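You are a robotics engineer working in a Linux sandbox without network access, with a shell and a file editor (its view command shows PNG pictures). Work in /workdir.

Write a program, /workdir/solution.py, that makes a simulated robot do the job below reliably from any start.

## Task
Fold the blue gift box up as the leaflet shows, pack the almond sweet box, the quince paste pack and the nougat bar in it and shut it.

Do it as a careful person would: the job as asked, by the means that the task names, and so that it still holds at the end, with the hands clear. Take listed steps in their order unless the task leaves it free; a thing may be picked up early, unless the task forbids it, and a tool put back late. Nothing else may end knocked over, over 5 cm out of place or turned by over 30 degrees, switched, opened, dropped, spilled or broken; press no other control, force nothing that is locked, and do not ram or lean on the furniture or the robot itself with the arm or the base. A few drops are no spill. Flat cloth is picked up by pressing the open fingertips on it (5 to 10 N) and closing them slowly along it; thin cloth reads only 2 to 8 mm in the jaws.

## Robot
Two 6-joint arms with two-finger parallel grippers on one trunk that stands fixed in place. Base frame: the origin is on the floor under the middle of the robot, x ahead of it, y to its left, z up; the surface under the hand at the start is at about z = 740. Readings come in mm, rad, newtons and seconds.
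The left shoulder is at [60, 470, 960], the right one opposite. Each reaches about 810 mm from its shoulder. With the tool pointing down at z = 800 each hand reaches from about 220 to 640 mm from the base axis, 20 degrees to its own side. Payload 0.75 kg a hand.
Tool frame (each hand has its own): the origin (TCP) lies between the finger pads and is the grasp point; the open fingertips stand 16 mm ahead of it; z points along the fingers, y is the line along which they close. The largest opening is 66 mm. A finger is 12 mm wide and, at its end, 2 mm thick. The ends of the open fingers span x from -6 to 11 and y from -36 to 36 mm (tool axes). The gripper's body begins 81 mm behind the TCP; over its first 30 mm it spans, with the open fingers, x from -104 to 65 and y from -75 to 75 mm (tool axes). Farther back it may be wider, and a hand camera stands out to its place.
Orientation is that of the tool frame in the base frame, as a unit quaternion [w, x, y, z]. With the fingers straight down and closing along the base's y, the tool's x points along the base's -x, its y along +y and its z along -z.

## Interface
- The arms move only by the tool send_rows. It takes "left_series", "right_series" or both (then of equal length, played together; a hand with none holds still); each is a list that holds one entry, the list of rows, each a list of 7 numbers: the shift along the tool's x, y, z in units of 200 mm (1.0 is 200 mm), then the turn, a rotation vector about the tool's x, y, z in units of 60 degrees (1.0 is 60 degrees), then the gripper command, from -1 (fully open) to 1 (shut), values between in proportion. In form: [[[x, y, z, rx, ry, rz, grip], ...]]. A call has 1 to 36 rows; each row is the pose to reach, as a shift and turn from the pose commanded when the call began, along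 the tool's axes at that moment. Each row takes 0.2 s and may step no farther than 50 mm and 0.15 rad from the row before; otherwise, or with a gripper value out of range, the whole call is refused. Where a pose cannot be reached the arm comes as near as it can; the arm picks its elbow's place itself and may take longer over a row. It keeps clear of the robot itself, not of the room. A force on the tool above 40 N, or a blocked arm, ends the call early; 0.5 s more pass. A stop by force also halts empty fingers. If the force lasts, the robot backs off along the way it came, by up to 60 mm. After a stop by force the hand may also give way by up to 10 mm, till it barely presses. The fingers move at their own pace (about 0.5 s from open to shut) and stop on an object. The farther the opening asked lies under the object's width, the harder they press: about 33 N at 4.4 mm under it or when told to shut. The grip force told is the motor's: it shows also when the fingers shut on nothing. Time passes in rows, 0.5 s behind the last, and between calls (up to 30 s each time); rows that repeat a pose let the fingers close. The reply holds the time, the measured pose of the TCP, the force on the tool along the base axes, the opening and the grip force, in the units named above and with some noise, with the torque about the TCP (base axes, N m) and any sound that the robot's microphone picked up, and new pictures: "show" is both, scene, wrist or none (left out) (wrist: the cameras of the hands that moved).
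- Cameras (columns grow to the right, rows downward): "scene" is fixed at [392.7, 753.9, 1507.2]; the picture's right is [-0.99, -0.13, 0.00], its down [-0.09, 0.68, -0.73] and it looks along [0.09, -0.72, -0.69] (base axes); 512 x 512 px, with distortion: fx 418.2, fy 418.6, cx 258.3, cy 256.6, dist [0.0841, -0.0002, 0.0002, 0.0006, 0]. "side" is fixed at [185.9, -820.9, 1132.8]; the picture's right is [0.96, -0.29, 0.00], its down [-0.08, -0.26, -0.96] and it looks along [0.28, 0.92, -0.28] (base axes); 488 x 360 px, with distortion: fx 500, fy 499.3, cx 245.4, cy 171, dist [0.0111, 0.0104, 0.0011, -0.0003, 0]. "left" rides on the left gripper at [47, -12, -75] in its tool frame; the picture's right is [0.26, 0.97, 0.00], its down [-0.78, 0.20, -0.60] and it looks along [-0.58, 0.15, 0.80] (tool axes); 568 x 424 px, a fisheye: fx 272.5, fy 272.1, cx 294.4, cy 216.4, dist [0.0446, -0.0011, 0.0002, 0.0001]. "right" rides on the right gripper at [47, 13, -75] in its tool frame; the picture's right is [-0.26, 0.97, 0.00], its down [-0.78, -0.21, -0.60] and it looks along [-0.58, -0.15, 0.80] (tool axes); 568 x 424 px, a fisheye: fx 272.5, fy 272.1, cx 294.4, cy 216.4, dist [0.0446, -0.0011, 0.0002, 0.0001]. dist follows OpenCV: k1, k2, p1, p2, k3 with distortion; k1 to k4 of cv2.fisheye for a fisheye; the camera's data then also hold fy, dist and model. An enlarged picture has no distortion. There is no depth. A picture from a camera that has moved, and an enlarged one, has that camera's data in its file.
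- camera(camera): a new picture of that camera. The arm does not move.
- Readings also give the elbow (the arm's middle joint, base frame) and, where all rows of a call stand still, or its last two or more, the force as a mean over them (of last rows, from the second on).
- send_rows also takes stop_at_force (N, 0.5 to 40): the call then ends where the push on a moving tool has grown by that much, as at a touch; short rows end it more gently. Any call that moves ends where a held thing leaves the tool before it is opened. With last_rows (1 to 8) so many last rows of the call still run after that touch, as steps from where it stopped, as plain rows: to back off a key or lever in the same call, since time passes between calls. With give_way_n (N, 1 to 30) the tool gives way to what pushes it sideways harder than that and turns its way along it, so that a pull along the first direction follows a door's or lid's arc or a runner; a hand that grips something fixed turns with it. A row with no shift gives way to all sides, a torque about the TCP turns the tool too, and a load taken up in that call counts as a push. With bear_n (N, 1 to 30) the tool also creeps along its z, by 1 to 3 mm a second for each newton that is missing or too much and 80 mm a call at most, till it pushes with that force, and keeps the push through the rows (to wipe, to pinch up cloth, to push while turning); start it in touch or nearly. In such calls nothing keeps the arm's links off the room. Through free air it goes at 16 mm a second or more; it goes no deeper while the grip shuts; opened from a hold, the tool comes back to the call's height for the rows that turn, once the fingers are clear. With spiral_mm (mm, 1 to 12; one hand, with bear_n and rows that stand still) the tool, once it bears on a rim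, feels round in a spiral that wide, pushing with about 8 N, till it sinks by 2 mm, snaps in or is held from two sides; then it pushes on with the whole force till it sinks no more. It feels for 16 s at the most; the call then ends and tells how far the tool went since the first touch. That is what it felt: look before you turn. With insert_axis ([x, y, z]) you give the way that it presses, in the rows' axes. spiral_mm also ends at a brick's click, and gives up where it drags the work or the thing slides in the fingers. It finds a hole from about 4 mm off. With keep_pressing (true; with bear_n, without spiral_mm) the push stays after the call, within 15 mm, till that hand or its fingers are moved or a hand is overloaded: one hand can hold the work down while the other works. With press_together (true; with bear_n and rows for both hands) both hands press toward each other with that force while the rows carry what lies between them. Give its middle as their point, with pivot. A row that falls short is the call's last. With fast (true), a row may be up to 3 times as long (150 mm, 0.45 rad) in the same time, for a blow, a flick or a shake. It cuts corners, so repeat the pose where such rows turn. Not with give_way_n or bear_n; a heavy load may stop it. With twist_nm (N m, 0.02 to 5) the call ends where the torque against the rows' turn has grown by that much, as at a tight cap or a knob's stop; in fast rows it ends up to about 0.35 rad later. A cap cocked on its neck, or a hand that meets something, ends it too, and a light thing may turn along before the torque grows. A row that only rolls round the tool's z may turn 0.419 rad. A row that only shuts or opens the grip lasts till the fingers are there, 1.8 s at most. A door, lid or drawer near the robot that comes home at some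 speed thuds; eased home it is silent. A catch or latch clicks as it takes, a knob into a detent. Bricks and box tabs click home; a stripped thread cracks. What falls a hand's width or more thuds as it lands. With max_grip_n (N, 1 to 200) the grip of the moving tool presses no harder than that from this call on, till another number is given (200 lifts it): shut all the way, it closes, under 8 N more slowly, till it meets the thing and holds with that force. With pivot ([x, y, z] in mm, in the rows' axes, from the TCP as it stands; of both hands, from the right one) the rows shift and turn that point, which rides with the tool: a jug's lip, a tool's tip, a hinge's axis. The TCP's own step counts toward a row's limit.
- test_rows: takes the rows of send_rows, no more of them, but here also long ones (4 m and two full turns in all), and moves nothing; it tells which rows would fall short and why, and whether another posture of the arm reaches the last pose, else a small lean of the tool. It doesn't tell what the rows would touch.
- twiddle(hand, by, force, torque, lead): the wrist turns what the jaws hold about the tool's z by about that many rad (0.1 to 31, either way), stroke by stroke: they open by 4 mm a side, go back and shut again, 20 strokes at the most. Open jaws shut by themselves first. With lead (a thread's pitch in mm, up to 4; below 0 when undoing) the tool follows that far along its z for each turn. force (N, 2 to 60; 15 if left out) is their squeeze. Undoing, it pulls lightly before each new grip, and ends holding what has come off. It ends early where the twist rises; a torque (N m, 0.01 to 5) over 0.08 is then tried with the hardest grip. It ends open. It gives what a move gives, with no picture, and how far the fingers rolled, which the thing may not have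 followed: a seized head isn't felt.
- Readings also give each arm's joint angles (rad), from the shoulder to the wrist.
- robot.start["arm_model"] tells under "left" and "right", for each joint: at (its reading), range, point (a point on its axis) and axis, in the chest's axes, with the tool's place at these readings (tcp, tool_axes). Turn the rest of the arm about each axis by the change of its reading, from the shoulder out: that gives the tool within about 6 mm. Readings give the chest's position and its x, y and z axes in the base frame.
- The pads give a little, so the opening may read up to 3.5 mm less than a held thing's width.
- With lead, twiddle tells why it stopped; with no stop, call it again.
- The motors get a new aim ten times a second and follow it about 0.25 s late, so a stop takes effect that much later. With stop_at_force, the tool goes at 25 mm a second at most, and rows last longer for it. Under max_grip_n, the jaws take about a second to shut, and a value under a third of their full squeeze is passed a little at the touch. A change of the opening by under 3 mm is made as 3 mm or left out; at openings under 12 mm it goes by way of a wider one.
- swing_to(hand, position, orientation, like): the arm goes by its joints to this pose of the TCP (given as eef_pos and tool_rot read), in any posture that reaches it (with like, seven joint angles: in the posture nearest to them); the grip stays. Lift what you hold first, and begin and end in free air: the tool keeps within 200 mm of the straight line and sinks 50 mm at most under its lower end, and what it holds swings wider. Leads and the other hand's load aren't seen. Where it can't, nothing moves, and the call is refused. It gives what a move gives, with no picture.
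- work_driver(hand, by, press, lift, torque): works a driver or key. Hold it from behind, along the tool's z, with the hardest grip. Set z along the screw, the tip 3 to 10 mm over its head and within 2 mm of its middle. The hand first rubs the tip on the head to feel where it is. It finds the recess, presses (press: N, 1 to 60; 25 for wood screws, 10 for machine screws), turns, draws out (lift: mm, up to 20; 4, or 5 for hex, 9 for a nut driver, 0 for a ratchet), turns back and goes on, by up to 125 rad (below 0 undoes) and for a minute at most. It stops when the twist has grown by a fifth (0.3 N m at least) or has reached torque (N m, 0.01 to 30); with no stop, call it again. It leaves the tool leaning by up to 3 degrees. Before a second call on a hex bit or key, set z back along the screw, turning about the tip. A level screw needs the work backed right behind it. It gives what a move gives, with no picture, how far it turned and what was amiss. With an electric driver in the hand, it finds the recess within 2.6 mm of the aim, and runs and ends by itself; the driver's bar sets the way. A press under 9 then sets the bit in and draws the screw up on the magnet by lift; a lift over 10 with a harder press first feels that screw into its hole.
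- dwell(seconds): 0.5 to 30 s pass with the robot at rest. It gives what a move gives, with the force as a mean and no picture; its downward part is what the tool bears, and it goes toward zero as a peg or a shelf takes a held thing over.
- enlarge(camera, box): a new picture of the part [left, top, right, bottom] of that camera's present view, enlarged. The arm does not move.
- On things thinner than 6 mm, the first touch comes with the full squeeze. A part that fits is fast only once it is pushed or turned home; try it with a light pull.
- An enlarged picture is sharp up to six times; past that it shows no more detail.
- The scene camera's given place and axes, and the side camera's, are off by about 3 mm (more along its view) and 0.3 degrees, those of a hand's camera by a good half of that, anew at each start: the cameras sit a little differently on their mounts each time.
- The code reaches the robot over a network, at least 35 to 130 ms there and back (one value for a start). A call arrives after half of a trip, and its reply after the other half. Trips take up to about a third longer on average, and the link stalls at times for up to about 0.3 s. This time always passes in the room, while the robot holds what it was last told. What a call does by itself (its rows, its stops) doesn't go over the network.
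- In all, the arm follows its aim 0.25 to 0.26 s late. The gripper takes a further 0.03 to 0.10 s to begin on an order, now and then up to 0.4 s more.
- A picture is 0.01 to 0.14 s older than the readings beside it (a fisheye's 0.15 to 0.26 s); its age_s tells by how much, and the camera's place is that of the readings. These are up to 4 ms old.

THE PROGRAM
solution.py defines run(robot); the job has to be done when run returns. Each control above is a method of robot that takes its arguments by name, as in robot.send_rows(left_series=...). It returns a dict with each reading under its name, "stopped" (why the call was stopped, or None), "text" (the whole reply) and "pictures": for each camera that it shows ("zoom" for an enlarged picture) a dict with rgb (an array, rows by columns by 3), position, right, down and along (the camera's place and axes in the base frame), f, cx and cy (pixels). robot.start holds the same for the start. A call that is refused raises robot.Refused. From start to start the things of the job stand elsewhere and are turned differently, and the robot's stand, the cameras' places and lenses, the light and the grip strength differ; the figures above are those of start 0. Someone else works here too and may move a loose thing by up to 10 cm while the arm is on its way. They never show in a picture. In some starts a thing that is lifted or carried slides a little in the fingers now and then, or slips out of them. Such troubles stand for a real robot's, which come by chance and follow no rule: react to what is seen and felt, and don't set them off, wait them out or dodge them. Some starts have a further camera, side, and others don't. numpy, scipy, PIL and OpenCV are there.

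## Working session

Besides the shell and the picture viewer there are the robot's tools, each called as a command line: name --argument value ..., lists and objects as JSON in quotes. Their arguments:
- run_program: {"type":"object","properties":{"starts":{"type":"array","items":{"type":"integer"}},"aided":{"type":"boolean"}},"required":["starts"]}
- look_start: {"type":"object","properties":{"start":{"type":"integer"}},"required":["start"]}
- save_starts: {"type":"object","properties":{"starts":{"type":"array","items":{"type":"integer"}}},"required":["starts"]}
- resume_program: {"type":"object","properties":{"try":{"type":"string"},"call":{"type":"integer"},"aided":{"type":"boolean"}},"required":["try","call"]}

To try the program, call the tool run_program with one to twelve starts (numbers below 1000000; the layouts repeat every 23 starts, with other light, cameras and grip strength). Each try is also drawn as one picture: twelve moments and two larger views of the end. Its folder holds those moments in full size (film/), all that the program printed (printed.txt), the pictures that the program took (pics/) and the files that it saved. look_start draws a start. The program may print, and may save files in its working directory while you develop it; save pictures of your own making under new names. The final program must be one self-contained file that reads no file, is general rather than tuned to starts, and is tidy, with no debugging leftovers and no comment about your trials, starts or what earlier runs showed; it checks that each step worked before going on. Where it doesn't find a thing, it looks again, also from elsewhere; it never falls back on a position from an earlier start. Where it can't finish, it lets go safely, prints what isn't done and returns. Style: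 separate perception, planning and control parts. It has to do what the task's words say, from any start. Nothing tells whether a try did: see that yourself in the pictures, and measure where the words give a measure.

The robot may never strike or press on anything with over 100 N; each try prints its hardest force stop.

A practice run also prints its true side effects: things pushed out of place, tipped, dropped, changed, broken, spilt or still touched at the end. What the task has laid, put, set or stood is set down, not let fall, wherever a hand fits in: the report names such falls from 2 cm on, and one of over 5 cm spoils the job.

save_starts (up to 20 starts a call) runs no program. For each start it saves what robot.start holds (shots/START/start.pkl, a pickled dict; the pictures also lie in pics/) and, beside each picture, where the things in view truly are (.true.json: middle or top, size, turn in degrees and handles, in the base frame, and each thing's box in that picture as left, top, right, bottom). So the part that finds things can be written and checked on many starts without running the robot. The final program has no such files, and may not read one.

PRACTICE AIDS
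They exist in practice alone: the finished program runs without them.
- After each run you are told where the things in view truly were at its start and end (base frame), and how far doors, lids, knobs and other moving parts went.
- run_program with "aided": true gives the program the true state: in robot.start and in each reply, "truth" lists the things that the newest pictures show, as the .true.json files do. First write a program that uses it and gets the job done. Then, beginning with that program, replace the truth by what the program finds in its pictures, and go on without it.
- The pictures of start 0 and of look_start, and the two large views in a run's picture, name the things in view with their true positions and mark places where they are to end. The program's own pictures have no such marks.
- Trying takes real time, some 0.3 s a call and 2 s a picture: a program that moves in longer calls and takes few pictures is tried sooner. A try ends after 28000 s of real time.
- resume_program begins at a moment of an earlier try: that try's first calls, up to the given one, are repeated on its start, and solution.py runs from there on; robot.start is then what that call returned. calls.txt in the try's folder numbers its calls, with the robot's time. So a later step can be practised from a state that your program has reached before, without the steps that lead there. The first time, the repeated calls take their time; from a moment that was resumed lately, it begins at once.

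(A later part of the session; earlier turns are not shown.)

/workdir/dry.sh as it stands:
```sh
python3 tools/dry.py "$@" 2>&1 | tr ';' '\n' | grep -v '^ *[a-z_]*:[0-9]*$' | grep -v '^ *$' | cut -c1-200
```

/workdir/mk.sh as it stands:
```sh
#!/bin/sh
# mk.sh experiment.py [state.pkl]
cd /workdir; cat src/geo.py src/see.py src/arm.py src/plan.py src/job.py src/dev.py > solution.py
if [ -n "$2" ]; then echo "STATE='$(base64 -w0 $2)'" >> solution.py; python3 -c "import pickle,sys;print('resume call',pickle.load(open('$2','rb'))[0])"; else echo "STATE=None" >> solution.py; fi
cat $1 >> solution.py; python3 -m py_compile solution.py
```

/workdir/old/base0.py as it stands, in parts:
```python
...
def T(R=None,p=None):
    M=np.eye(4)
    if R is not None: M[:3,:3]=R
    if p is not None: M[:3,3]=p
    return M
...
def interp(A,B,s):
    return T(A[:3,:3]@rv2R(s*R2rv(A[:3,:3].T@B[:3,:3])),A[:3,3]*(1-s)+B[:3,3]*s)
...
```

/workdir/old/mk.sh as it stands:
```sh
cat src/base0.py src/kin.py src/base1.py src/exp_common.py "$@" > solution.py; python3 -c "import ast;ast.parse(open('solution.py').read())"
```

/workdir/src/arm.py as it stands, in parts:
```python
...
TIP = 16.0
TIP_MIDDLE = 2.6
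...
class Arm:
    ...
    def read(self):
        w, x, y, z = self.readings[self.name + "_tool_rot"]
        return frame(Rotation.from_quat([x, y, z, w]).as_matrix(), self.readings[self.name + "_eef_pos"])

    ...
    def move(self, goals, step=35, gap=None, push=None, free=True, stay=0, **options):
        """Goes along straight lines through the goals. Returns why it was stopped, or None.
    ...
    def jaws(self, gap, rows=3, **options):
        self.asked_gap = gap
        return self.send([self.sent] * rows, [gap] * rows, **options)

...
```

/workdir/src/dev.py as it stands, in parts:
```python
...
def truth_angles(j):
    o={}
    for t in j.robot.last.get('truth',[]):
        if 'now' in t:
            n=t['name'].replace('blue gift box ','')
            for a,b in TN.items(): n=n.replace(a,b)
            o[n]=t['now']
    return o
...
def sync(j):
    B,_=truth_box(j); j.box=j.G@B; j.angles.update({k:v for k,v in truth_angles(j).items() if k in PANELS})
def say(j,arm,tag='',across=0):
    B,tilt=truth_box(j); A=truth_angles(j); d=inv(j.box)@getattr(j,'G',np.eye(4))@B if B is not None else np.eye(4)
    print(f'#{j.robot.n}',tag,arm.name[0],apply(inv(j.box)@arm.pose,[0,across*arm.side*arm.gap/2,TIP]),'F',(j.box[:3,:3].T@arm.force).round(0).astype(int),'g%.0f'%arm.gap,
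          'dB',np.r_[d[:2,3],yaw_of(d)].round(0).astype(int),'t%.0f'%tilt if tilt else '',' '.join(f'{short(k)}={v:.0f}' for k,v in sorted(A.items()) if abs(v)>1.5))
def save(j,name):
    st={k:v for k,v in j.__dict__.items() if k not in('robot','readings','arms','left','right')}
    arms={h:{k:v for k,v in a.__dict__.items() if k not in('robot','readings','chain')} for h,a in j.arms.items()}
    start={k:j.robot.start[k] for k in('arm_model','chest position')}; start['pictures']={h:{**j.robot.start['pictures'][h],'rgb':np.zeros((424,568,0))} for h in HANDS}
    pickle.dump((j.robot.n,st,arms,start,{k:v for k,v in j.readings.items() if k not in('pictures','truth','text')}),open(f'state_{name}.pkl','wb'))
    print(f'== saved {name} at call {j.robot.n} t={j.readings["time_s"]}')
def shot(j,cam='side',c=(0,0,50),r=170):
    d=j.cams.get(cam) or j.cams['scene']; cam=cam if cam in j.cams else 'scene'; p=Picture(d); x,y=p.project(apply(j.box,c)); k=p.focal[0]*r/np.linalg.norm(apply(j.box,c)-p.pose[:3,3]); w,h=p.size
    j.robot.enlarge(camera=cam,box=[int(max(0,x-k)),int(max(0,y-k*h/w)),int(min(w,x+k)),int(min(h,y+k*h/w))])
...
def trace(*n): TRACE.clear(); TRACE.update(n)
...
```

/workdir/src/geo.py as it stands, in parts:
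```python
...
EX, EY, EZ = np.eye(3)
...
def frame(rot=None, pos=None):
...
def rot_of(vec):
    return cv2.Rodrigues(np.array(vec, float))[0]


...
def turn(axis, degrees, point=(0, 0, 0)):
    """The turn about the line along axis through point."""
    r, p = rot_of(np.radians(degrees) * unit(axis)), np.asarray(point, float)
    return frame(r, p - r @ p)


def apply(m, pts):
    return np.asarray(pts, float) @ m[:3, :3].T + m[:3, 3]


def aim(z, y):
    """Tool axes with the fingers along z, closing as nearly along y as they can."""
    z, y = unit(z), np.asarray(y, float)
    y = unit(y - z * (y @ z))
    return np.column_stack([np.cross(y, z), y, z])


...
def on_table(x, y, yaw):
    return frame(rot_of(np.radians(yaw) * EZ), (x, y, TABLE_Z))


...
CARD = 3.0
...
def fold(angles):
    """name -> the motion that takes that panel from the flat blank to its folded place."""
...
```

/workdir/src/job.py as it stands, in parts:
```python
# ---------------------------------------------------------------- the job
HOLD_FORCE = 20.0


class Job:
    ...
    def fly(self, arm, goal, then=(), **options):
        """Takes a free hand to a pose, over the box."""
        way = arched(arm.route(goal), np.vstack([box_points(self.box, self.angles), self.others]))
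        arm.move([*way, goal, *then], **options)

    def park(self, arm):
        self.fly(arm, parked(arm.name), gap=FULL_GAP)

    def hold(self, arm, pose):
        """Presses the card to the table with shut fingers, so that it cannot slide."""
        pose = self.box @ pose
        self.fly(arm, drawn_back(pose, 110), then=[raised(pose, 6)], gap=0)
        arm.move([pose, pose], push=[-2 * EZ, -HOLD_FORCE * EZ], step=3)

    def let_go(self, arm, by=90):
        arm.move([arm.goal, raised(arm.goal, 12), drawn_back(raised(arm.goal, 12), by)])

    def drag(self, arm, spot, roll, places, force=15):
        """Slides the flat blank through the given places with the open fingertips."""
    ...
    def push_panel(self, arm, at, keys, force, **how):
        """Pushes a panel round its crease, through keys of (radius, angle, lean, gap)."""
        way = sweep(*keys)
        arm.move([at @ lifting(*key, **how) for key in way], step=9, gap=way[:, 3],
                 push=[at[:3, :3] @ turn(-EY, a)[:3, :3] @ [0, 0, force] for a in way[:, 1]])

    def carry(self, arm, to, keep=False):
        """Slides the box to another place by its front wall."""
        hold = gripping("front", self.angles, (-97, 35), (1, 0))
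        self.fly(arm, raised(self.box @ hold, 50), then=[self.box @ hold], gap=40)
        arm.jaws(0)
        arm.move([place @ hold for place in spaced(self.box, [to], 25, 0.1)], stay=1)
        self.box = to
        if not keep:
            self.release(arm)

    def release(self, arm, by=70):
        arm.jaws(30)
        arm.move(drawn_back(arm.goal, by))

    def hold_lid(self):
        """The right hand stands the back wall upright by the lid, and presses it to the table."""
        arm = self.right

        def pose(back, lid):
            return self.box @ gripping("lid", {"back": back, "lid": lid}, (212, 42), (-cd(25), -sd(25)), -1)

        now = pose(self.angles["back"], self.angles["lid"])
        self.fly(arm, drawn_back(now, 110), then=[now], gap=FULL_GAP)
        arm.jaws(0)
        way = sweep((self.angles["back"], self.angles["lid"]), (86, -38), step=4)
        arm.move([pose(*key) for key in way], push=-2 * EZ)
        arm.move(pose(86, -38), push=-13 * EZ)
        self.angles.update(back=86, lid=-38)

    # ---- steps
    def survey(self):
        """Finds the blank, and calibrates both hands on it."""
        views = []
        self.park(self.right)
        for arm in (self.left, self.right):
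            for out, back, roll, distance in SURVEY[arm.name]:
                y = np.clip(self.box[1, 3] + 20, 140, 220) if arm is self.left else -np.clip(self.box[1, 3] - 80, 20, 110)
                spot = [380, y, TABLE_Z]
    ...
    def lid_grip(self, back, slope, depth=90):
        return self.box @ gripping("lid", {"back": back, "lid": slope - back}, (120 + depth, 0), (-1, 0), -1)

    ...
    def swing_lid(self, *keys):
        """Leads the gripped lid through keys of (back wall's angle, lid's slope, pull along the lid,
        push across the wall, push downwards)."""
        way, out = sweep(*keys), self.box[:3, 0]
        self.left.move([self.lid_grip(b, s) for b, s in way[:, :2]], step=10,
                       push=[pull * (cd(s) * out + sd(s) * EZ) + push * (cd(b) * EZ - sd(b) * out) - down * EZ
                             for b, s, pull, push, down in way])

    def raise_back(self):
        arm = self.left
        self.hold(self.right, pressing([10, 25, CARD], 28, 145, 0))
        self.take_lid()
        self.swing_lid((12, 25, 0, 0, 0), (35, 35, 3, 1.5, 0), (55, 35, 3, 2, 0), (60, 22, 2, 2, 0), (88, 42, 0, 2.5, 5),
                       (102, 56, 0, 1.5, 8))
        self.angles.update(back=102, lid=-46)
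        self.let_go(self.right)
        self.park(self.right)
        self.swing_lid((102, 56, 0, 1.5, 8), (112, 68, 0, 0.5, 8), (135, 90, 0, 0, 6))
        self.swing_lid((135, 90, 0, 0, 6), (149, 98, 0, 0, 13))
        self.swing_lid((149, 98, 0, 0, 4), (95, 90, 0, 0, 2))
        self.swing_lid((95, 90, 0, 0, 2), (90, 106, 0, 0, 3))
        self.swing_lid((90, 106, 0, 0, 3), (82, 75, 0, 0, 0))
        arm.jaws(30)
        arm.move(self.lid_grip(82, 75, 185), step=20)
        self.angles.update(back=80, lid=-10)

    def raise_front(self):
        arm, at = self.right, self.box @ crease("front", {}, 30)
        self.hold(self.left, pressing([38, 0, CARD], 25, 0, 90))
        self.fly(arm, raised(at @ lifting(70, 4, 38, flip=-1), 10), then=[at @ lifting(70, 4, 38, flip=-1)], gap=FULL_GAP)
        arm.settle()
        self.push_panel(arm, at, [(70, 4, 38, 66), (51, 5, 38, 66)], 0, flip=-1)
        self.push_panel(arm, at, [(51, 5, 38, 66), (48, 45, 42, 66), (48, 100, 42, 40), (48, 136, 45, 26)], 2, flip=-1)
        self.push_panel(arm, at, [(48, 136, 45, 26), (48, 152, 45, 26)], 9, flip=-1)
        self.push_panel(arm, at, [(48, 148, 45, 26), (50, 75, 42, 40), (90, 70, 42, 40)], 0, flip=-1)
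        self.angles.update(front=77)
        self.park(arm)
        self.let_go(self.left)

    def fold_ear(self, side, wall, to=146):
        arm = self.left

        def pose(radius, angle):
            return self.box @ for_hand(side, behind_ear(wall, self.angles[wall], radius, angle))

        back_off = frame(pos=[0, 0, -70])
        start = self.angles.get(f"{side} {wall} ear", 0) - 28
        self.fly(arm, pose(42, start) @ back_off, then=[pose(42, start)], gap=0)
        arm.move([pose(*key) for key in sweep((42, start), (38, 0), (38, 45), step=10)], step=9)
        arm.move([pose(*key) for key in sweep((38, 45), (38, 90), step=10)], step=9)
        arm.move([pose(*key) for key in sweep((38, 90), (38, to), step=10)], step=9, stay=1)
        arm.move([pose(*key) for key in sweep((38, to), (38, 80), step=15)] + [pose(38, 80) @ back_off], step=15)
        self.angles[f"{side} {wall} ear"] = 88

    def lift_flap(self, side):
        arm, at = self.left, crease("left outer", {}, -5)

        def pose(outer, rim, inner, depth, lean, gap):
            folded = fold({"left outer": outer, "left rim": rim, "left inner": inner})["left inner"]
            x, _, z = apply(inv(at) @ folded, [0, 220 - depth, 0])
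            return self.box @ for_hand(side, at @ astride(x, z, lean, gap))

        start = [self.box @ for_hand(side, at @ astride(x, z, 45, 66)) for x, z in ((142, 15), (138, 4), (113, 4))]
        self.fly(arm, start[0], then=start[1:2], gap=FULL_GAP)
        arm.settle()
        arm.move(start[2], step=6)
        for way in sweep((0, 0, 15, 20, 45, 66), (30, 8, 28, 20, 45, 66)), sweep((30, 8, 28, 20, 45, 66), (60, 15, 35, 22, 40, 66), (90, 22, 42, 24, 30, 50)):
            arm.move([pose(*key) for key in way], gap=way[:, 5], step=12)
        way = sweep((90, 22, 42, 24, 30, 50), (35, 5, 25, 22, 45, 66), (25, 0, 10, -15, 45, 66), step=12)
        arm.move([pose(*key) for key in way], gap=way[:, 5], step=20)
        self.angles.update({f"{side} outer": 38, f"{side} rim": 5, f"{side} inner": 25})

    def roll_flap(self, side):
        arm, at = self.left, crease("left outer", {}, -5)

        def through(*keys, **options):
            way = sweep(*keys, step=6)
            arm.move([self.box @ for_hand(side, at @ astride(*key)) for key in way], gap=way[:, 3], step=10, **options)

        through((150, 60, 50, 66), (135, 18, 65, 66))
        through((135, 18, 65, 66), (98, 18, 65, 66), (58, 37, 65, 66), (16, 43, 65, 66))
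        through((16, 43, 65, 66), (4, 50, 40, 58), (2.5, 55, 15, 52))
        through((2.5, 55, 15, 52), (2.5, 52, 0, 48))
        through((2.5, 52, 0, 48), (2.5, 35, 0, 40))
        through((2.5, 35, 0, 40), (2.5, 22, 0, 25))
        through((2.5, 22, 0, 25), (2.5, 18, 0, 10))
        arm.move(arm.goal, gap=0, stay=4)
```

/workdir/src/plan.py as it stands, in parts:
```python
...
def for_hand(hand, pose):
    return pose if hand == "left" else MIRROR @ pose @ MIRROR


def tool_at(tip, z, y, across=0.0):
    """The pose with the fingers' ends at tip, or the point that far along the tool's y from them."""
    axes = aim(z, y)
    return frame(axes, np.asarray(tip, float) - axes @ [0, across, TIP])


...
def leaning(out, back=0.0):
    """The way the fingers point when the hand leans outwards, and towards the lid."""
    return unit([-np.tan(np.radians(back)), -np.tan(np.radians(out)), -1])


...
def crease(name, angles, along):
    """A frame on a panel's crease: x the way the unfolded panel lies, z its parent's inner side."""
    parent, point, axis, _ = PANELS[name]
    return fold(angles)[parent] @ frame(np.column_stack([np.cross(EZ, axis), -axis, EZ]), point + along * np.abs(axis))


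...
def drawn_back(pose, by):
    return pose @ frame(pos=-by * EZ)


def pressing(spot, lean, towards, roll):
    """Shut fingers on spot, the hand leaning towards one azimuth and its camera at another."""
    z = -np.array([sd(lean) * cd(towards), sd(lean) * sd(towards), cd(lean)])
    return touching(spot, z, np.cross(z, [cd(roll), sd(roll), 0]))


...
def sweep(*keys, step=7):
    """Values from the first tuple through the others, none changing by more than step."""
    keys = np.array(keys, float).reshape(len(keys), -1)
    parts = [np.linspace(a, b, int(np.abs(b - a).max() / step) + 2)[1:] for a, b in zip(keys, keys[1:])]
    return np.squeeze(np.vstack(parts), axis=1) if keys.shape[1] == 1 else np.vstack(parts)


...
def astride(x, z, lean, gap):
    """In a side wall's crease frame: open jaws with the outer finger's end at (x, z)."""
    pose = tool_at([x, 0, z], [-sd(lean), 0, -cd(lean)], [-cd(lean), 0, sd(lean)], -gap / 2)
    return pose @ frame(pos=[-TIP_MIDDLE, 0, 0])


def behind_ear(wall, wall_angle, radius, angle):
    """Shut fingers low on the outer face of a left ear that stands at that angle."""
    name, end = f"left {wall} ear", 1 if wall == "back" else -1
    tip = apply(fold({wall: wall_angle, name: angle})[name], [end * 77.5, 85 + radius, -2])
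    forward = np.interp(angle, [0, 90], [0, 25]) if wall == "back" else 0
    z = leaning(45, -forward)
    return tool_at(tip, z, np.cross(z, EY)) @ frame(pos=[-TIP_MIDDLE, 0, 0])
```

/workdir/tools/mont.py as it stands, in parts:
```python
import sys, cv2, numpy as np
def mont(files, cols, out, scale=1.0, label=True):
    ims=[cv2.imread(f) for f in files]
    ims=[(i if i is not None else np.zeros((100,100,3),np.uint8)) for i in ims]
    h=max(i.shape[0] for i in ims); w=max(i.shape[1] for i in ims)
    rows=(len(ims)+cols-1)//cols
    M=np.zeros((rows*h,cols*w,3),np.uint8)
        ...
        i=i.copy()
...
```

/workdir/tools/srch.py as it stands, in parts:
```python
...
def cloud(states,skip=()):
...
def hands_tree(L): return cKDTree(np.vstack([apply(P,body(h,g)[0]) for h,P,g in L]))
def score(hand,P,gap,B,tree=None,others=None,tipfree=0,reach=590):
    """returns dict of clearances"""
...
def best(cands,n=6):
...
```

View /workdir/view/a.png

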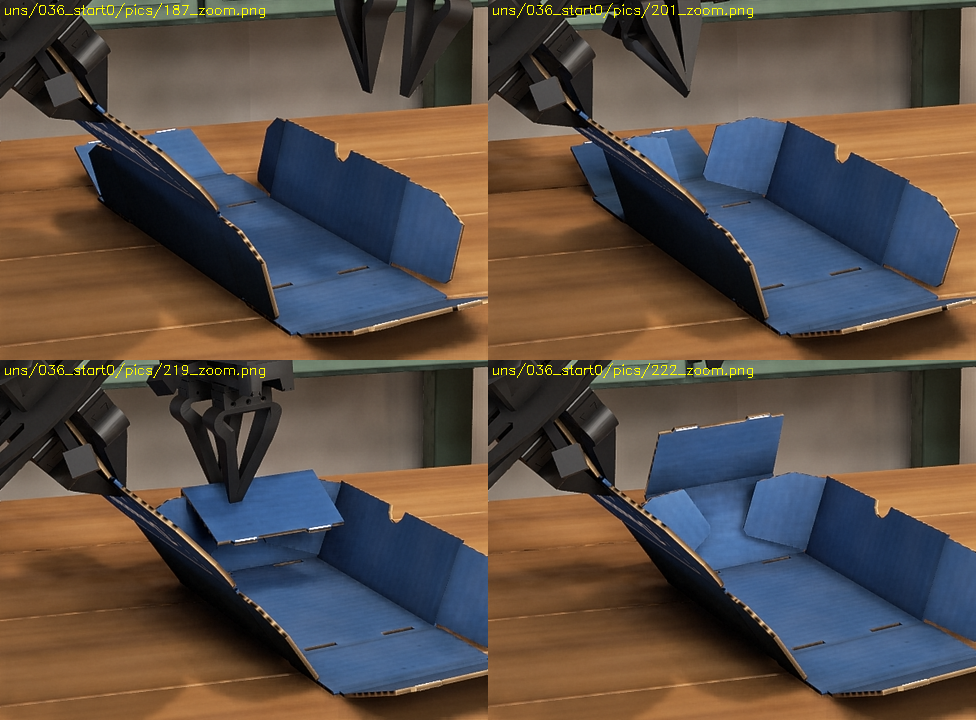

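```bash
cd /workdir
cat > x/e16.py <<'E'
def experiment(j):
    L,R=j.left,j.right; sync(j)
    def pose(wall,radius,angle): return j.box@for_hand('right',behind_ear(wall,j.angles[wall],radius,angle))
    def go(wall,a,b): L.move([pose(wall,38,x) for x in sweep(a,b,step=12)],step=14)
    def A(n): return round(truth_angles(j).get(n,np.nan),1)
    j.fly(L,drawn_back(pose('front',38,45),70),then=[pose('front',38,45)],gap=0)
    for i in range(4):
        go('front',45,146); a=A('right front ear'); go('front',146,45); print('rep',a,A('right front ear'),j.readings['time_s'])
    L.move(drawn_back(L.goal,70))
    j.fly(L,drawn_back(pose('back',38,45),70),then=[pose('back',38,45)],gap=0)
    for t in (5,30,30):
        go('back',45,146); j.readings.update(j.robot.dwell(seconds=t)); a=A('right back ear'); go('back',146,45); b=A('right back ear'); j.robot.dwell(seconds=5); print('hold',t,a,b,A('right back ear'),A('right front ear'))
E
sh mk.sh x/e16.py runs/036_start0/state_ears.pkl
```

```text
resume call 160
```

resume_program --try "036_start0" --call 160 --aided true

```text
start 0: the program ran to its end; ended at 464 s after 23 calls; force stops 0; side effects: sweet box lid is still touched; picture: runs/037_start0/film.png
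truly, at the start (base frame, mm): blue gift box middle [377.0, 130.0, 741.0], turned -90.0 degrees; almond sweet box middle [588.0, -241.0, 761.0], turned -126.0 degrees; blue gift box inside top [381.0, 130.0, 743.0], turned -90.0 degrees; quince paste pack middle [520.0, -186.0, 761.0], turned -135.0 degrees; nougat bar middle [457.0, -137.0, 762.0], turned -125.0 degrees; blue gift box front wall middle [289.0, 129.0, 741.0], turned to 0.0 degrees (shut 90.0, open 0.0); blue gift box left front ear middle [289.0, 239.0, 741.0], turned to -0.0 degrees (shut 90.0, open 0.0); blue gift box left outer wall middle [376.0, 250.0, 741.0], turned to -0.0 degrees (shut 90.0, open 0.0); blue gift box right front ear middle [291.0, 19.0, 741.0], turned to -0.0 degrees (shut 90.0, open 0.0); blue gift box back wall middle [465.0, 131.0, 741.0], turned to -0.0 degrees (shut 90.0, open 0.0); blue gift box right outer wall middle [378.0, 10.0, 741.0], turned to -0.0 degrees (shut 90.0, open 0.0); blue gift box left wall top middle [375.0, 285.0, 741.0], turned to 0.0 degrees (shut 90.0, open 0.0); blue gift box left back ear middle [462.0, 241.0, 741.0], turned to 0.0 degrees (shut 90.0, open 0.0); blue gift box right wall top middle [378.0, -25.0, 741.0], turned to 0.0 degrees (shut 90.0, open 0.0); blue gift box right back ear middle [464.0, 21.0, 741.0], turned to 0.0 degrees (shut 90.0, open 0.0); blue gift box left inner wall middle [375.0, 319.0, 741.0], turned to 0.0 degrees (shut 90.0, open 0.0)
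truly, at the end (base frame, mm): blue gift box middle [424.0, 228.0, 742.0], turned 105.0 degrees; almond sweet box middle [588.0, -241.0, 761.0], turned -126.0 degrees; blue gift box inside top [420.0, 227.0, 743.0], turned 105.0 degrees; quince paste pack middle [520.0, -186.0, 761.0], turned -135.0 degrees; nougat bar middle [457.0, -137.0, 762.0], turned -125.0 degrees; blue gift box right back ear middle [358.0, 299.0, 779.0], turned to 87.3 degrees (shut 90.0, open 0.0); blue gift box right outer wall middle [393.0, 344.0, 742.0], turned to 0.5 degrees (shut 90.0, open 0.0); blue gift box tuck flap middle [254.0, 182.0, 899.0], turned to 10.2 degrees (shut 90.0, open 0.0); blue gift box right wall top middle [384.0, 377.0, 742.0], turned to -0.5 degrees (shut 90.0, open 0.0); blue gift box lid middle [307.0, 197.0, 838.0], turned to -22.2 degrees (shut 90.0, open 0.0); blue gift box left lid wing middle [333.0, 100.0, 838.0], turned to -0.0 degrees (shut 90.0, open 0.0); blue gift box right inner wall middle [375.0, 408.0, 754.0], turned to 22.7 degrees (shut 90.0, open 0.0); blue gift box right front ear middle [442.0, 325.0, 778.0], turned to 80.5 degrees (shut 90.0, open 0.0); blue gift box right lid wing middle [281.0, 294.0, 838.0], turned to 0.1 degrees (shut 90.0, open 0.0); blue gift box back wall middle [357.0, 210.0, 771.0], turned to 66.9 degrees (shut 90.0, open 0.0); blue gift box left back ear middle [386.0, 104.0, 769.0], turned to -0.8 degrees (shut 90.0, open 0.0)
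truly, parts that move: blue gift box front wall turns from 90 (shut) to 0 (open) degrees: 0 at the start, 0 to 92.4 on the way, 70.3 at the end; blue gift box left front ear turns from 90 (shut) to 0 (open) degrees: -0 at the start, -17 to -0 on the way, -16.9 at the end; blue gift box left outer wall turns from 90 (shut) to 0 (open) degrees: -0 at the start, -0 to 0.1 on the way, 0.1 at the end; blue gift box right front ear turns from 90 (shut) to 0 (open) degrees: -0 at the start, -17 to 145.4 on the way, 80.5 at the end; blue gift box back wall turns from 90 (shut) to 0 (open) degrees: -0 at the start, -0 to 79.8 on the way, 66.9 at the end; blue gift box right outer wall turns from 90 (shut) to 0 (open) degrees: -0 at the start, -0 to 0.8 on the way, 0.5 at the end; blue gift box left wall top turns from 90 (shut) to 0 (open) degrees: 0 at the start, -0.5 to 0 on the way, -0.5 at the end; blue gift box left back ear turns from 90 (shut) to 0 (open) degrees: 0 at the start, -1 to 0 on the way, -0.8 at the end
rep 145.4 75.8 348.1
rep 144.7 78.0 352.9
rep 143.3 79.5 357.8
rep 143.5 80.6 362.6
hold 5 145.1 84.3 84.2 80.6
hold 30 146.5 87.0 87.0 80.6
hold 30 146.7 87.3 87.3 80.5
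```

```bash
cd /workdir
cat > /tmp/s1.py <<'E'
exec(open('/workdir/tools/srch.py').read())
import sys
base={'front':85,'left inner':20,'right inner':20,'left front ear':-17,'right front ear':-17,'tuck':12}
B=on_table(370,225,168)
S=[{**base,'back':b,'lid':l} for b,l in((88,-5),(84,-15),(76,-25))]
tree=cloud(S,skip=('right back ear',))
oth=hands_tree([('right',pressing([-10,72,CARD],38,88,-45),0)])
def P(ang,out,fw,roll,gap):
    tip=apply(fold({'back':85,'left back ear':ang})['left back ear'],[80,85+38,-2])
    z=leaning(out,-fw); y=np.cross(z,EY); p=tool_at(tip,z,y)@turn(EZ,roll); p=frame(p[:3,:3]); s=np.sign(p[0,1])
    p[:3,3]=tip-p[:3,:3]@[TIP_MIDDLE,s*gap/2,TIP]
    return for_hand('right',p)
for ang in ((-28,20),(70,150))[int(sys.argv[1])]:
    print(ang); best((((out,fw,roll,gap),score('left',P(ang,out,fw,roll,gap),gap,B,tree,oth,tipfree=20)) for out in(20,35,45,55) for fw in(-12,0,12,25) for roll in(-60,-30,0,30,60,120,150,180,210,240) for gap in(0,66)),6)
E
python3 /tmp/s1.py 0 & python3 /tmp/s1.py 1 > /tmp/o2; wait; cat /tmp/o2
```

```text
-28
24 (45, 25, 0, 0) {'table': 42, 'plat': 121, 'box:f+': 23, 'other': 159, 'jl': 72, 'j5': 114}
23 (55, 0, 0, 0) {'table': 32, 'plat': 89, 'box:f+': 26, 'other': 181, 'jl': 23, 'j5': 104}
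22 (55, -12, 30, 0) {'table': 33, 'plat': 78, 'box:rail': 22, 'other': 180, 'jl': 48, 'j5': 99}
21 (55, 12, 0, 0) {'table': 33, 'plat': 103, 'box:f+': 21, 'other': 180, 'jl': 56, 'j5': 112}
21 (55, -12, -30, 0) {'table': 21, 'plat': 49, 'box:cam': 21, 'other': 183, 'jl': 53, 'j5': 98}
20 (45, 25, -30, 66) {'table': 44, 'plat': 146, 'box:hous': 19, 'other': 139, 'jl': 51, 'j5': 118}
20
31 (35, 25, 120, 66) {'table': 36, 'plat': 177, 'box:hous': 31, 'other': 123, 'jl': 69, 'j5': 119}
30 (45, 12, 0, 0) {'table': 54, 'plat': 135, 'box:f+': 29, 'other': 174, 'jl': 76, 'j5': 105}
27 (45, 0, 0, 66) {'table': 54, 'plat': 149, 'box:f-': 27, 'other': 168, 'jl': 55, 'j5': 96}
26 (35, 25, 150, 0) {'table': 28, 'plat': 157, 'box:f+': 26, 'other': 174, 'jl': 72, 'j5': 115}
25 (45, 25, -30, 0) {'table': 49, 'plat': 150, 'box:cam': 25, 'other': 175, 'jl': 51, 'j5': 121}
25 (45, 12, -30, 66) {'table': 55, 'plat': 160, 'box:hous': 25, 'other': 146, 'jl': 28, 'j5': 109}
70
30 (35, 25, 120, 0) {'table': 31, 'plat': 194, 'box:hous': 30, 'other': 141, 'jl': 67, 'j5': 119}
28 (20, 25, 120, 0) {'table': 59, 'plat': 196, 'box:rail': 28, 'other': 113, 'jl': 71, 'j5': 116}
28 (20, 25, 240, 0) {'table': 65, 'plat': 149, 'box:hous': 27, 'other': 118, 'jl': 64, 'j5': 115}
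27 (45, 12, 120, 66) {'table': 45, 'plat': 188, 'box:f-': 27, 'other': 114, 'jl': 73, 'j5': 109}
26 (35, 25, 60, 0) {'table': 44, 'plat': 192, 'box:rail': 25, 'other': 140, 'jl': 67, 'j5': 119}
25 (35, 25, 240, 0) {'table': 45, 'plat': 144, 'box:rail': 25, 'other': 146, 'jl': 69, 'j5': 118}
150
15 (20, 25, 60, 66) {'table': 47, 'plat': 175, 'box:f-': 14, 'other': 93, 'jl': 67, 'j5': 111}
13 (20, 25, 120, 66) {'table': 59, 'plat': 174, 'box:f+': 13, 'other': 39, 'jl': 68, 'j5': 114}
12 (20, 25, 60, 0) {'table': 62, 'plat': 170, 'box:cam': 11, 'other': 72, 'jl': 73, 'j5': 110}
12 (45, 25, 240, 0) {'table': 28, 'plat': 117, 'box:hous': 11, 'other': 105, 'jl': 67, 'j5': 114}
10 (35, 25, 120, 66) {'table': 37, 'plat': 175, 'box:f+': 10, 'other': 56, 'jl': 67, 'j5': 115}
10 (35, 25, 120, 0) {'table': 30, 'plat': 172, 'box:f+': 10, 'other': 94, 'jl': 70, 'j5': 111}
```

```bash
cd /workdir && python3 - <<'E'
s=open('src/plan.py').read()
a=s.index('def behind_ear')
s=s[:a]+'''# For each ear: keys of (its angle, the hand's lean outwards, its lean along the box, its roll).
EAR_PUSH = {"back": [(-28, 55, 0, 0), (20, 45, 15, 0), (70, 35, 25, 60), (150, 30, 25, 90)],
            "front": [(-45, 45, 10, 0), (30, 45, 0, 0), (150, 48, -12, 0)]}


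def behind_ear(wall, wall_angle, angle):
    """Shut fingers low on the outer face of a left ear that stands at that angle."""
    name, end, keys = f"left {wall} ear", 1 if wall == "back" else -1, np.array(EAR_PUSH[wall])
    out, forward, roll = (np.interp(angle, keys[:, 0], column) for column in keys.T[1:])
    ear, z = fold({wall: wall_angle, name: angle})[name], leaning(out, -forward)
    axes = aim(z, np.cross(z, EY)) @ rot_of(np.radians(roll) * EZ)
    corner = [TIP_MIDDLE, 0, TIP] + np.clip(3 * ear[:3, 2] @ axes, -1, 1) * [6, 1.5, 0]
    return frame(axes, apply(ear, [end * 77.5, 85 + 38, 0]) - axes @ corner)
'''
open('src/plan.py','w').write(s)
s=open('src/job.py').read()
a=s.index('    def hold_lid'); b=s.index('    # ---- steps'); s=s[:a]+'''    def wait(self, seconds):
        self.readings.update(self.robot.dwell(seconds=seconds))

'''+s[b:]
a=s.index('    def fold_ear'); b=s.index('    def lift_flap')
s=s[:a]+'''    def fold_ear(self, side, wall, to=148):
        arm = self.left

        def pose(angle):
            return self.box @ for_hand(side, behind_ear(wall, self.angles[wall], angle))

        start = self.angles.get(f"{side} {wall} ear", 0) - 28
        self.fly(arm, drawn_back(pose(start), 70), then=[pose(start)], gap=0)
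        arm.move([pose(a) for a in sweep(start, 45, step=10)], step=9)
        arm.move([pose(a) for a in sweep(45, to, step=10)], step=9)
        self.wait(SETTING_TIME)
        arm.move([pose(a) for a in sweep(to, 70, step=15)] + [drawn_back(pose(70), 70)], step=15)
        self.angles[f"{side} {wall} ear"] = 86

'''+s[b:]
s=s.replace("HOLD_FORCE = 20.0\n","HOLD_FORCE = 20.0\nSETTING_TIME = 10.0  # for which a crease is held overbent, so that it keeps more of the bend\n")
a=s.index('        self.swing_lid((135, 90, 0, 0, 6)'); b=s.index('    def raise_front')
s=s[:a]+'''        self.swing_lid((135, 90, 0, 0, 6), (150, 103, 0, 0, 18))
        self.wait(1.5 * SETTING_TIME)
        self.swing_lid((150, 103, 0, 0, 4), (125, 100, 0, 0, 1), (88, 66, 0, 0, 1))
        self.swing_lid((88, 66, 0, 0, 1), (87, 72, 0, 0, 10), (87, 108, 0, 0, 10))
        self.wait(0.5 * SETTING_TIME)
        self.swing_lid((87, 108, 0, 0, 10), (87, 80, 0, 0, 8), (87, 79, 0, 0, 0))
        arm.jaws(30)
        arm.move(self.lid_grip(87, 79, 185), step=20)
        self.angles.update(back=85, lid=-8)

'''+s[b:]
s=s.replace('''9, flip=-1)
        self.push_panel(arm, at, [(48, 148''','''9, flip=-1)
        self.wait(1.5 * SETTING_TIME)
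        self.push_panel(arm, at, [(48, 148''').replace("self.angles.update(front=77)","self.angles.update(front=87)")
s=s.replace('''    def carry(self, arm, to, keep=False):''','''    def carry(self, arm, to):''').replace('''        if not keep:
            self.release(arm)
''','''        self.release(arm)
''')
s=s.replace('''        through((2.5, 35, 0, 40), (2.5, 22, 0, 25))
        through((2.5, 22, 0, 25), (2.5, 18, 0, 10))
''','''        through((2.5, 35, 0, 40), (2.5, 24, 0, 28))
        through((2.5, 24, 0, 28), (2.5, 20, 0, 19))
''').replace("        arm.move(arm.goal, gap=0, stay=4)\n","")
open('src/job.py','w').write(s)
E
cat > x/e17.py <<'E'
def experiment(j):
    L,R=j.left,j.right
    trace('swing_lid','fold_ear','lift_flap','through','roll_flap')
    j.drag(L,(176,95),-90,[on_table(380,160,90)]); sync(j)
    j.raise_front(); sync(j); say(j,R,'front')
    j.carry(L,on_table(385,105,90)); sync(j); j.park(L); save(j,'front')
    j.raise_back(); say(j,L,'back'); sync(j); save(j,'walls')
    j.carry(L,on_table(370,225,168)); say(j,L,'carried'); sync(j); j.park(L); save(j,'carried')
    j.hold(R,pressing([-10,60,CARD],40,88,-45))
    j.fold_ear('right','back'); j.fold_ear('right','front'); sync(j); shot(j); save(j,'ears')
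    j.lift_flap('right'); sync(j); save(j,'lifted')
    j.roll_flap('right'); shot(j); save(j,'rolled')
    at=j.box@for_hand('right',crease("left outer", {}, -5))
    def P(*k): return j.box@for_hand('right',crease("left outer", {}, -5)@astride(*k))
    L.move(P(2.5,19,0,13),gap=13,stay=2); say(j,L,'g13')
    L.move(P(2.5,18,0,10),gap=0,stay=5); say(j,L,'pinch'); j.wait(8); say(j,L,'wait'); shot(j); save(j,'pinched')
    L.jaws(40); say(j,L,'open'); j.let_go(L); say(j,L,'gone'); shot(j)
E
sh mk.sh x/e17.py runs/033_start0/state_pried.pkl && BOARD=-20 sh dry.sh | grep -v /RI
```

```text
resume call 96
   DRY ['fly:3', 'raise_front:3'] right f-/board 6
   DRY ['settle:3', 'raise_front:4'] right f-/board 6
   DRY ['settle:3', 'raise_front:4'] right f-/board 2
   DRY ['push_panel:3', 'raise_front:9'] right f+/other rail 22
front
 == saved front at call 118 t=48.10000000000011
    DRY ['swing_lid:4', 'raise_back:9'] left rail/tuck 7
 back
 == saved walls at call 140 t=104.30000000000076
   DRY ['carry:5', 'experiment:7'] left hous/RW 3 | left hous/tuck 1 | left rail/lid 1 | left hous/lid 1 | left wrist/tuck 6
carried
 == saved carried at call 146 t=118.70000000000093
   DRY ['fly:3', 'hold:3'] right rail/LBE 10
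    DRY ['fold_ear:9', 'experiment:9'] left rail/RW 9
    DRY ['fold_ear:11', 'experiment:9'] left rail/RW 6
 == saved ears at call 160 t=154.5999999999998
 == saved lifted at call 167 t=171.899999999999
 == saved rolled at call 175 t=185.9999999999984
g13
pinch
 wait
 == saved pinched at call 179 t=188.7999999999983
open
gone
time 191.39999999999822
```

resume_program --try "033_start0" --call 96 --aided true

```text
start 0: the program ran to its end; ended at 452 s after 85 calls; force stops 0; side effects: sweet box is still touched; picture: runs/038_start0/film.png
truly, at the start (base frame, mm): blue gift box middle [377.0, 130.0, 741.0], turned -90.0 degrees; almond sweet box middle [588.0, -241.0, 761.0], turned -126.0 degrees; blue gift box inside top [381.0, 130.0, 743.0], turned -90.0 degrees; quince paste pack middle [520.0, -186.0, 761.0], turned -135.0 degrees; nougat bar middle [457.0, -137.0, 762.0], turned -125.0 degrees; blue gift box front wall middle [289.0, 129.0, 741.0], turned to 0.0 degrees (shut 90.0, open 0.0); blue gift box left front ear middle [289.0, 239.0, 741.0], turned to -0.0 degrees (shut 90.0, open 0.0); blue gift box left outer wall middle [376.0, 250.0, 741.0], turned to -0.0 degrees (shut 90.0, open 0.0); blue gift box right front ear middle [291.0, 19.0, 741.0], turned to -0.0 degrees (shut 90.0, open 0.0); blue gift box back wall middle [465.0, 131.0, 741.0], turned to -0.0 degrees (shut 90.0, open 0.0); blue gift box right outer wall middle [378.0, 10.0, 741.0], turned to -0.0 degrees (shut 90.0, open 0.0); blue gift box left wall top middle [375.0, 285.0, 741.0], turned to 0.0 degrees (shut 90.0, open 0.0); blue gift box left back ear middle [462.0, 241.0, 741.0], turned to 0.0 degrees (shut 90.0, open 0.0); blue gift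 box right wall top middle [378.0, -25.0, 741.0], turned to 0.0 degrees (shut 90.0, open 0.0); blue gift box right back ear middle [464.0, 21.0, 741.0], turned to 0.0 degrees (shut 90.0, open 0.0); blue gift box left inner wall middle [375.0, 319.0, 741.0], turned to 0.0 degrees (shut 90.0, open 0.0)
truly, at the end (base frame, mm): blue gift box middle [355.0, 231.0, 741.0], turned 90.0 degrees; almond sweet box middle [588.0, -241.0, 761.0], turned -126.0 degrees; blue gift box inside top [351.0, 231.0, 743.0], turned 90.0 degrees; quince paste pack middle [520.0, -186.0, 761.0], turned -135.0 degrees; nougat bar middle [457.0, -137.0, 762.0], turned -125.0 degrees; blue gift box left outer wall middle [355.0, 111.0, 742.0], turned to 0.7 degrees (shut 90.0, open 0.0); blue gift box left front ear middle [429.0, 127.0, 771.0], turned to -39.1 degrees (shut 90.0, open 0.0); blue gift box front wall middle [413.0, 231.0, 773.0], turned to 87.9 degrees (shut 90.0, open 0.0); blue gift box left wall top middle [356.0, 76.0, 742.0], turned to -0.5 degrees (shut 90.0, open 0.0); blue gift box left back ear middle [279.0, 127.0, 770.0], turned to -41.0 degrees (shut 90.0, open 0.0); blue gift box back wall middle [295.0, 231.0, 773.0], turned to 83.9 degrees (shut 90.0, open 0.0); blue gift box right lid wing middle [260.0, 331.0, 850.0], turned to 0.1 degrees (shut 90.0, open 0.0); blue gift box right front ear middle [411.0, 341.0, 772.0], turned to 3.3 degrees (shut 90.0, open 0.0); blue gift box left inner wall middle [356.0, 44.0, 754.0], turned to 21.8 degrees (shut 90.0, open 0.0); blue gift box right inner wall middle [354.0, 400.0, 772.0], turned to 68.1 degrees (shut 90.0, open 0.0); blue gift box lid middle [260.0, 231.0, 849.0], turned to -28.8 degrees (shut 90.0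, open 0.0)
truly, parts that move: blue gift box front wall turns from 90 (shut) to 0 (open) degrees: 0 at the start, 0 to 158.2 on the way, 87.9 at the end; blue gift box left front ear turns from 90 (shut) to 0 (open) degrees: -0 at the start, -69.3 to 0.1 on the way, -39.1 at the end; blue gift box left outer wall turns from 90 (shut) to 0 (open) degrees: -0 at the start, -0 to 2.5 on the way, 0.7 at the end; blue gift box right front ear turns from 90 (shut) to 0 (open) degrees: -0 at the start, -69.3 to 16.7 on the way, 3.3 at the end; blue gift box back wall turns from 90 (shut) to 0 (open) degrees: -0 at the start, -0.1 to 161.3 on the way, 83.9 at the end; blue gift box right outer wall turns from 90 (shut) to 0 (open) degrees: -0 at the start, -6.2 to 0.9 on the way, 0.9 at the end; blue gift box left wall top turns from 90 (shut) to 0 (open) degrees: 0 at the start, -0.6 to 0 on the way, -0.5 at the end; blue gift box left back ear turns from 90 (shut) to 0 (open) degrees: 0 at the start, -74.6 to 0.5 on the way, -41 at the end
E=-44 RFE=-39 RI=23
#155 fold_ear:8 l [ -40.  -120.8   21.1] F [-9 -3 -3] g0 dB [ 1 -3  1] t1 back=84 front=108 LBE=-41 LFE=-39 LI=22 RFE=17 RI=23 RO=-4 RR=2
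#156 fold_ear:9 l [-38.6 -64.3  20.9] F [-1 -5  5] g0 dB [11 -1  7] t2 back=84 front=117 LBE=-41 LFE=-41 LI=22 LO=2 RFE=15 RI=23 RO=-6 RR=4
#158 fold_ear:11 l [ -13.5 -142.    63.7] F [ 1  0 -4] g0 dB [20  0 12]  back=84 front=95 LBE=-41 LFE=-39 LI=22 RFE=4 RI=23
== saved ears at call 159 t=399.8
#163 lift_flap:11 l [  -4.8 -177.3   28.7] F [-3 -3 -4] g66 dB [0 0 0]  back=84 front=95 LBE=-41 LFE=-39 LI=22 RFE=4 RI=23
#164 lift_flap:13 l [  -7.7 -144.    97. ] F [-4 -2 -3] g66 dB [0 0 0]  back=84 front=89 LBE=-41 LFE=-39 RFE=4 RI=25
#165 lift_flap:13 l [ -8.  -32.3 101.3] F [ 4 -2  1] g50 dB [0 0 0]  back=84 front=89 LBE=-41 LFE=-39 LI=22 lid=-29 RBE=-43 RFE=4
#166 lift_flap:15 l [  -9.1 -192.4   99.1] F [3 1 1] g66 dB [0 0 0]  back=84 front=89 LBE=-41 LFE=-39 LI=22 RFE=4 RI=25
== saved lifted at call 166 t=420.4
#167 through:2 l [  -9.2 -207.9   49.4] F [3 2 3] g66 dB [0 0 0]  back=84 front=89 LBE=-41 LFE=-39 LI=22 RFE=4 RI=25
#168 through:2 l [ -5.8 -90.3  72.9] F [-4 -1 -4] g66 dB [0 0 0]  back=84 front=88 LBE=-41 LFE=-39 RBE=-43 RFE=3 RI=133 RR=8
#169 through:2 l [ -8.7 -66.8  63.6] F [ 3 -1 -1] g52 dB [0 0 0]  back=84 front=88 LBE=-41 LFE=-39 RBE=-43 RFE=3 RI=68
#170 through:2 l [ -6.8 -67.3  53.7] F [ 4 -3  0] g49 dB [0 0 0]  back=84 front=88 LBE=-41 LFE=-39 RBE=-43 RFE=3 RI=68 RR=2
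#171 through:2 l [ -4.9 -72.2  35. ] F [1 0 2] g39 dB [0 0 0]  back=84 front=88 LBE=-41 LFE=-39 RBE=-43 RFE=3 RI=68 RR=2
#172 through:2 l [ -8.1 -76.4  25.3] F [0 1 2] g28 dB [0 0 0]  back=84 front=88 LBE=-41 LFE=-39 RBE=-43 RFE=3 RI=68 RR=2
#173 through:2 l [ -8.2 -80.1  21. ] F [-1  1  2] g18 dB [0 0 0]  back=84 front=88 LBE=-41 LFE=-39 RBE=-43 RFE=3 RI=68 RR=2
== saved rolled at call 174 t=436.4
#175 g13 l [ -7.6 -84.7  19.7] F [-4  3 -2] g13 dB [0 0 0]  back=84 front=88 LBE=-41 LFE=-39 RBE=-43 RFE=3 RI=68 RR=2
#176 pinch l [ -7.6 -85.5  19.5] F [-1  1  0] g0 dB [0 0 0]  back=84 front=88 LBE=-41 LFE=-39 RBE=-43 RFE=3 RI=68 RR=2
#177 wait l [ -7.3 -86.   19.5] F [-1  1 -1] g0 dB [0 0 0]  back=84 front=88 LBE=-41 LFE=-39 RBE=-43 RFE=3 RI=68 RR=2
== saved pinched at call 178 t=448.1
#179 open l [ -7.6 -86.6  19.7] F [-2  1 -1] g40 dB [0 0 0]  back=84 front=88 LBE=-41 LFE=-39 RBE=-43 RFE=3 RI=68 RR=2
#180 gone l [ -6.8 -86.  120.9] F [ 0  0 -3] g40 dB [0 0 0]  back=84 front=88 LBE=-41 LFE=-39 LI=22 lid=-29 RFE=3 RI=68
```

```bash
cd /workdir && head -20 runs/038_start0/printed.txt | cut -c1-170; python3 tools/mont.py view/a.png 2 0.8 $(ls runs/038_start0/pics/*zoom.png | head -2)
```

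```text
#111 front r [-561.3   53.4  279.7] F [ 1  0 -2] g66 dB [0 0 0]  front=95 RFE=-39 tuck=23
== saved front at call 117 t=244.4
#128 swing_lid:4 l [101.3  -6.4 136.9] F [ 6  2 11] g2 dB [2 0 1]  back=97 front=94 LFE=-39 lid=-42 tuck=8
#131 swing_lid:4 l [ 14.5  -5.7 135.2] F [2 1 8] g2 dB [1 3 1]  back=135 front=94 LFE=-39 lid=-45 RFE=-39 tuck=8
#132 swing_lid:4 l [-18.2  -6.8 124.3] F [ 3  1 26] g2 dB [2 3 1]  back=143 front=94 LBE=-11 LFE=-39 lid=-36 RBE=-11 RFE=-39 tuck=2
#134 swing_lid:4 l [ 95.5   0.6 145.5] F [-4 -5 -1] g2 dB [ 6  9 -1]  back=93 front=94 LBE=-41 lid=-27 RBE=-41 RFE=-39 tuck=8
#135 swing_lid:4 l [ 32.9   3.9 134.4] F [5 5 1] g2 dB [44 13 -1]  back=131 front=94 LBE=-41 LFE=-39 lid=-23 RBE=-41 RFE=-39 tuck=9
#137 swing_lid:4 l [ 78.7   0.8 150.4] F [-4 -4 -2] g2 dB [25  8 -1] t1 back=108 front=94 LBE=-41 lid=-29 RBE=-41 RFE=-39 tuck=7
#139 back l [ 96.4  -0.6 246.5] F [ 0 -1 -3] g30 dB [23  7 -1]  back=94 front=94 LBE=-41 LFE=-39 lid=-28 RBE=-41 RFE=-39 tuck=11
== saved walls at call 139 t=324.4
#144 carried l [-49.1  35.2 113.4] F [ 0  0 -3] g30 dB [-2 -4  0]  back=89 front=93 LBE=-41 LFE=-39 lid=-28 RFE=-39 tuck=11
== saved carried at call 145 t=339.6
   ! 147 right hand out of reach, approached as far as the arm can: row 7 (row 7: joint 2 at its end (1 is at the shoulder); short by 7.0 mm and 0.017 rad)
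#150 fold_ear:8 l [  31.9 -114.5   22.1] F [4 0 2] g0 dB [ 1 -3  1]  back=84 front=93 LBE=-41 LFE=-39 RBE=-44 RFE=-39 RI=23
#151 fold_ear:9 l [ 28.6 -55.8  15.5] F [-5  0 -4] g0 dB [ 1 -3  1]  back=84 front=93 LBE=-41 LFE=-39 RBE=-44 RFE=-39
#153 fold_ear:11 l [  -1.5 -141.3   75.5] F [ 0  1 -4] g0 dB [ 1 -3  1]  back=84 front=93 LBE=-41 LFE=-39 RBE=-44 RFE=-39 RI=23
#155 fold_ear:8 l [ -40.  -120.8   21.1] F [-9 -3 -3] g0 dB [ 1 -3  1] t1 back=84 front=108 LBE=-41 LFE=-39 LI=22 RFE=17 RI=23 RO=-4 RR=2
#156 fold_ear:9 l [-38.6 -64.3  20.9] F [-1 -5  5] g0 dB [11 -1  7] t2 back=84 front=117 LBE=-41 LFE=-41 LI=22 LO=2 RFE=15 RI=23 RO=-6 RR=4
#158 fold_ear:11 l [ -13.5 -142.    63.7] F [ 1  0 -4] g0 dB [20  0 12]  back=84 front=95 LBE=-41 LFE=-39 LI=22 RFE=4 RI=23
== saved ears at call 159 t=399.8
```

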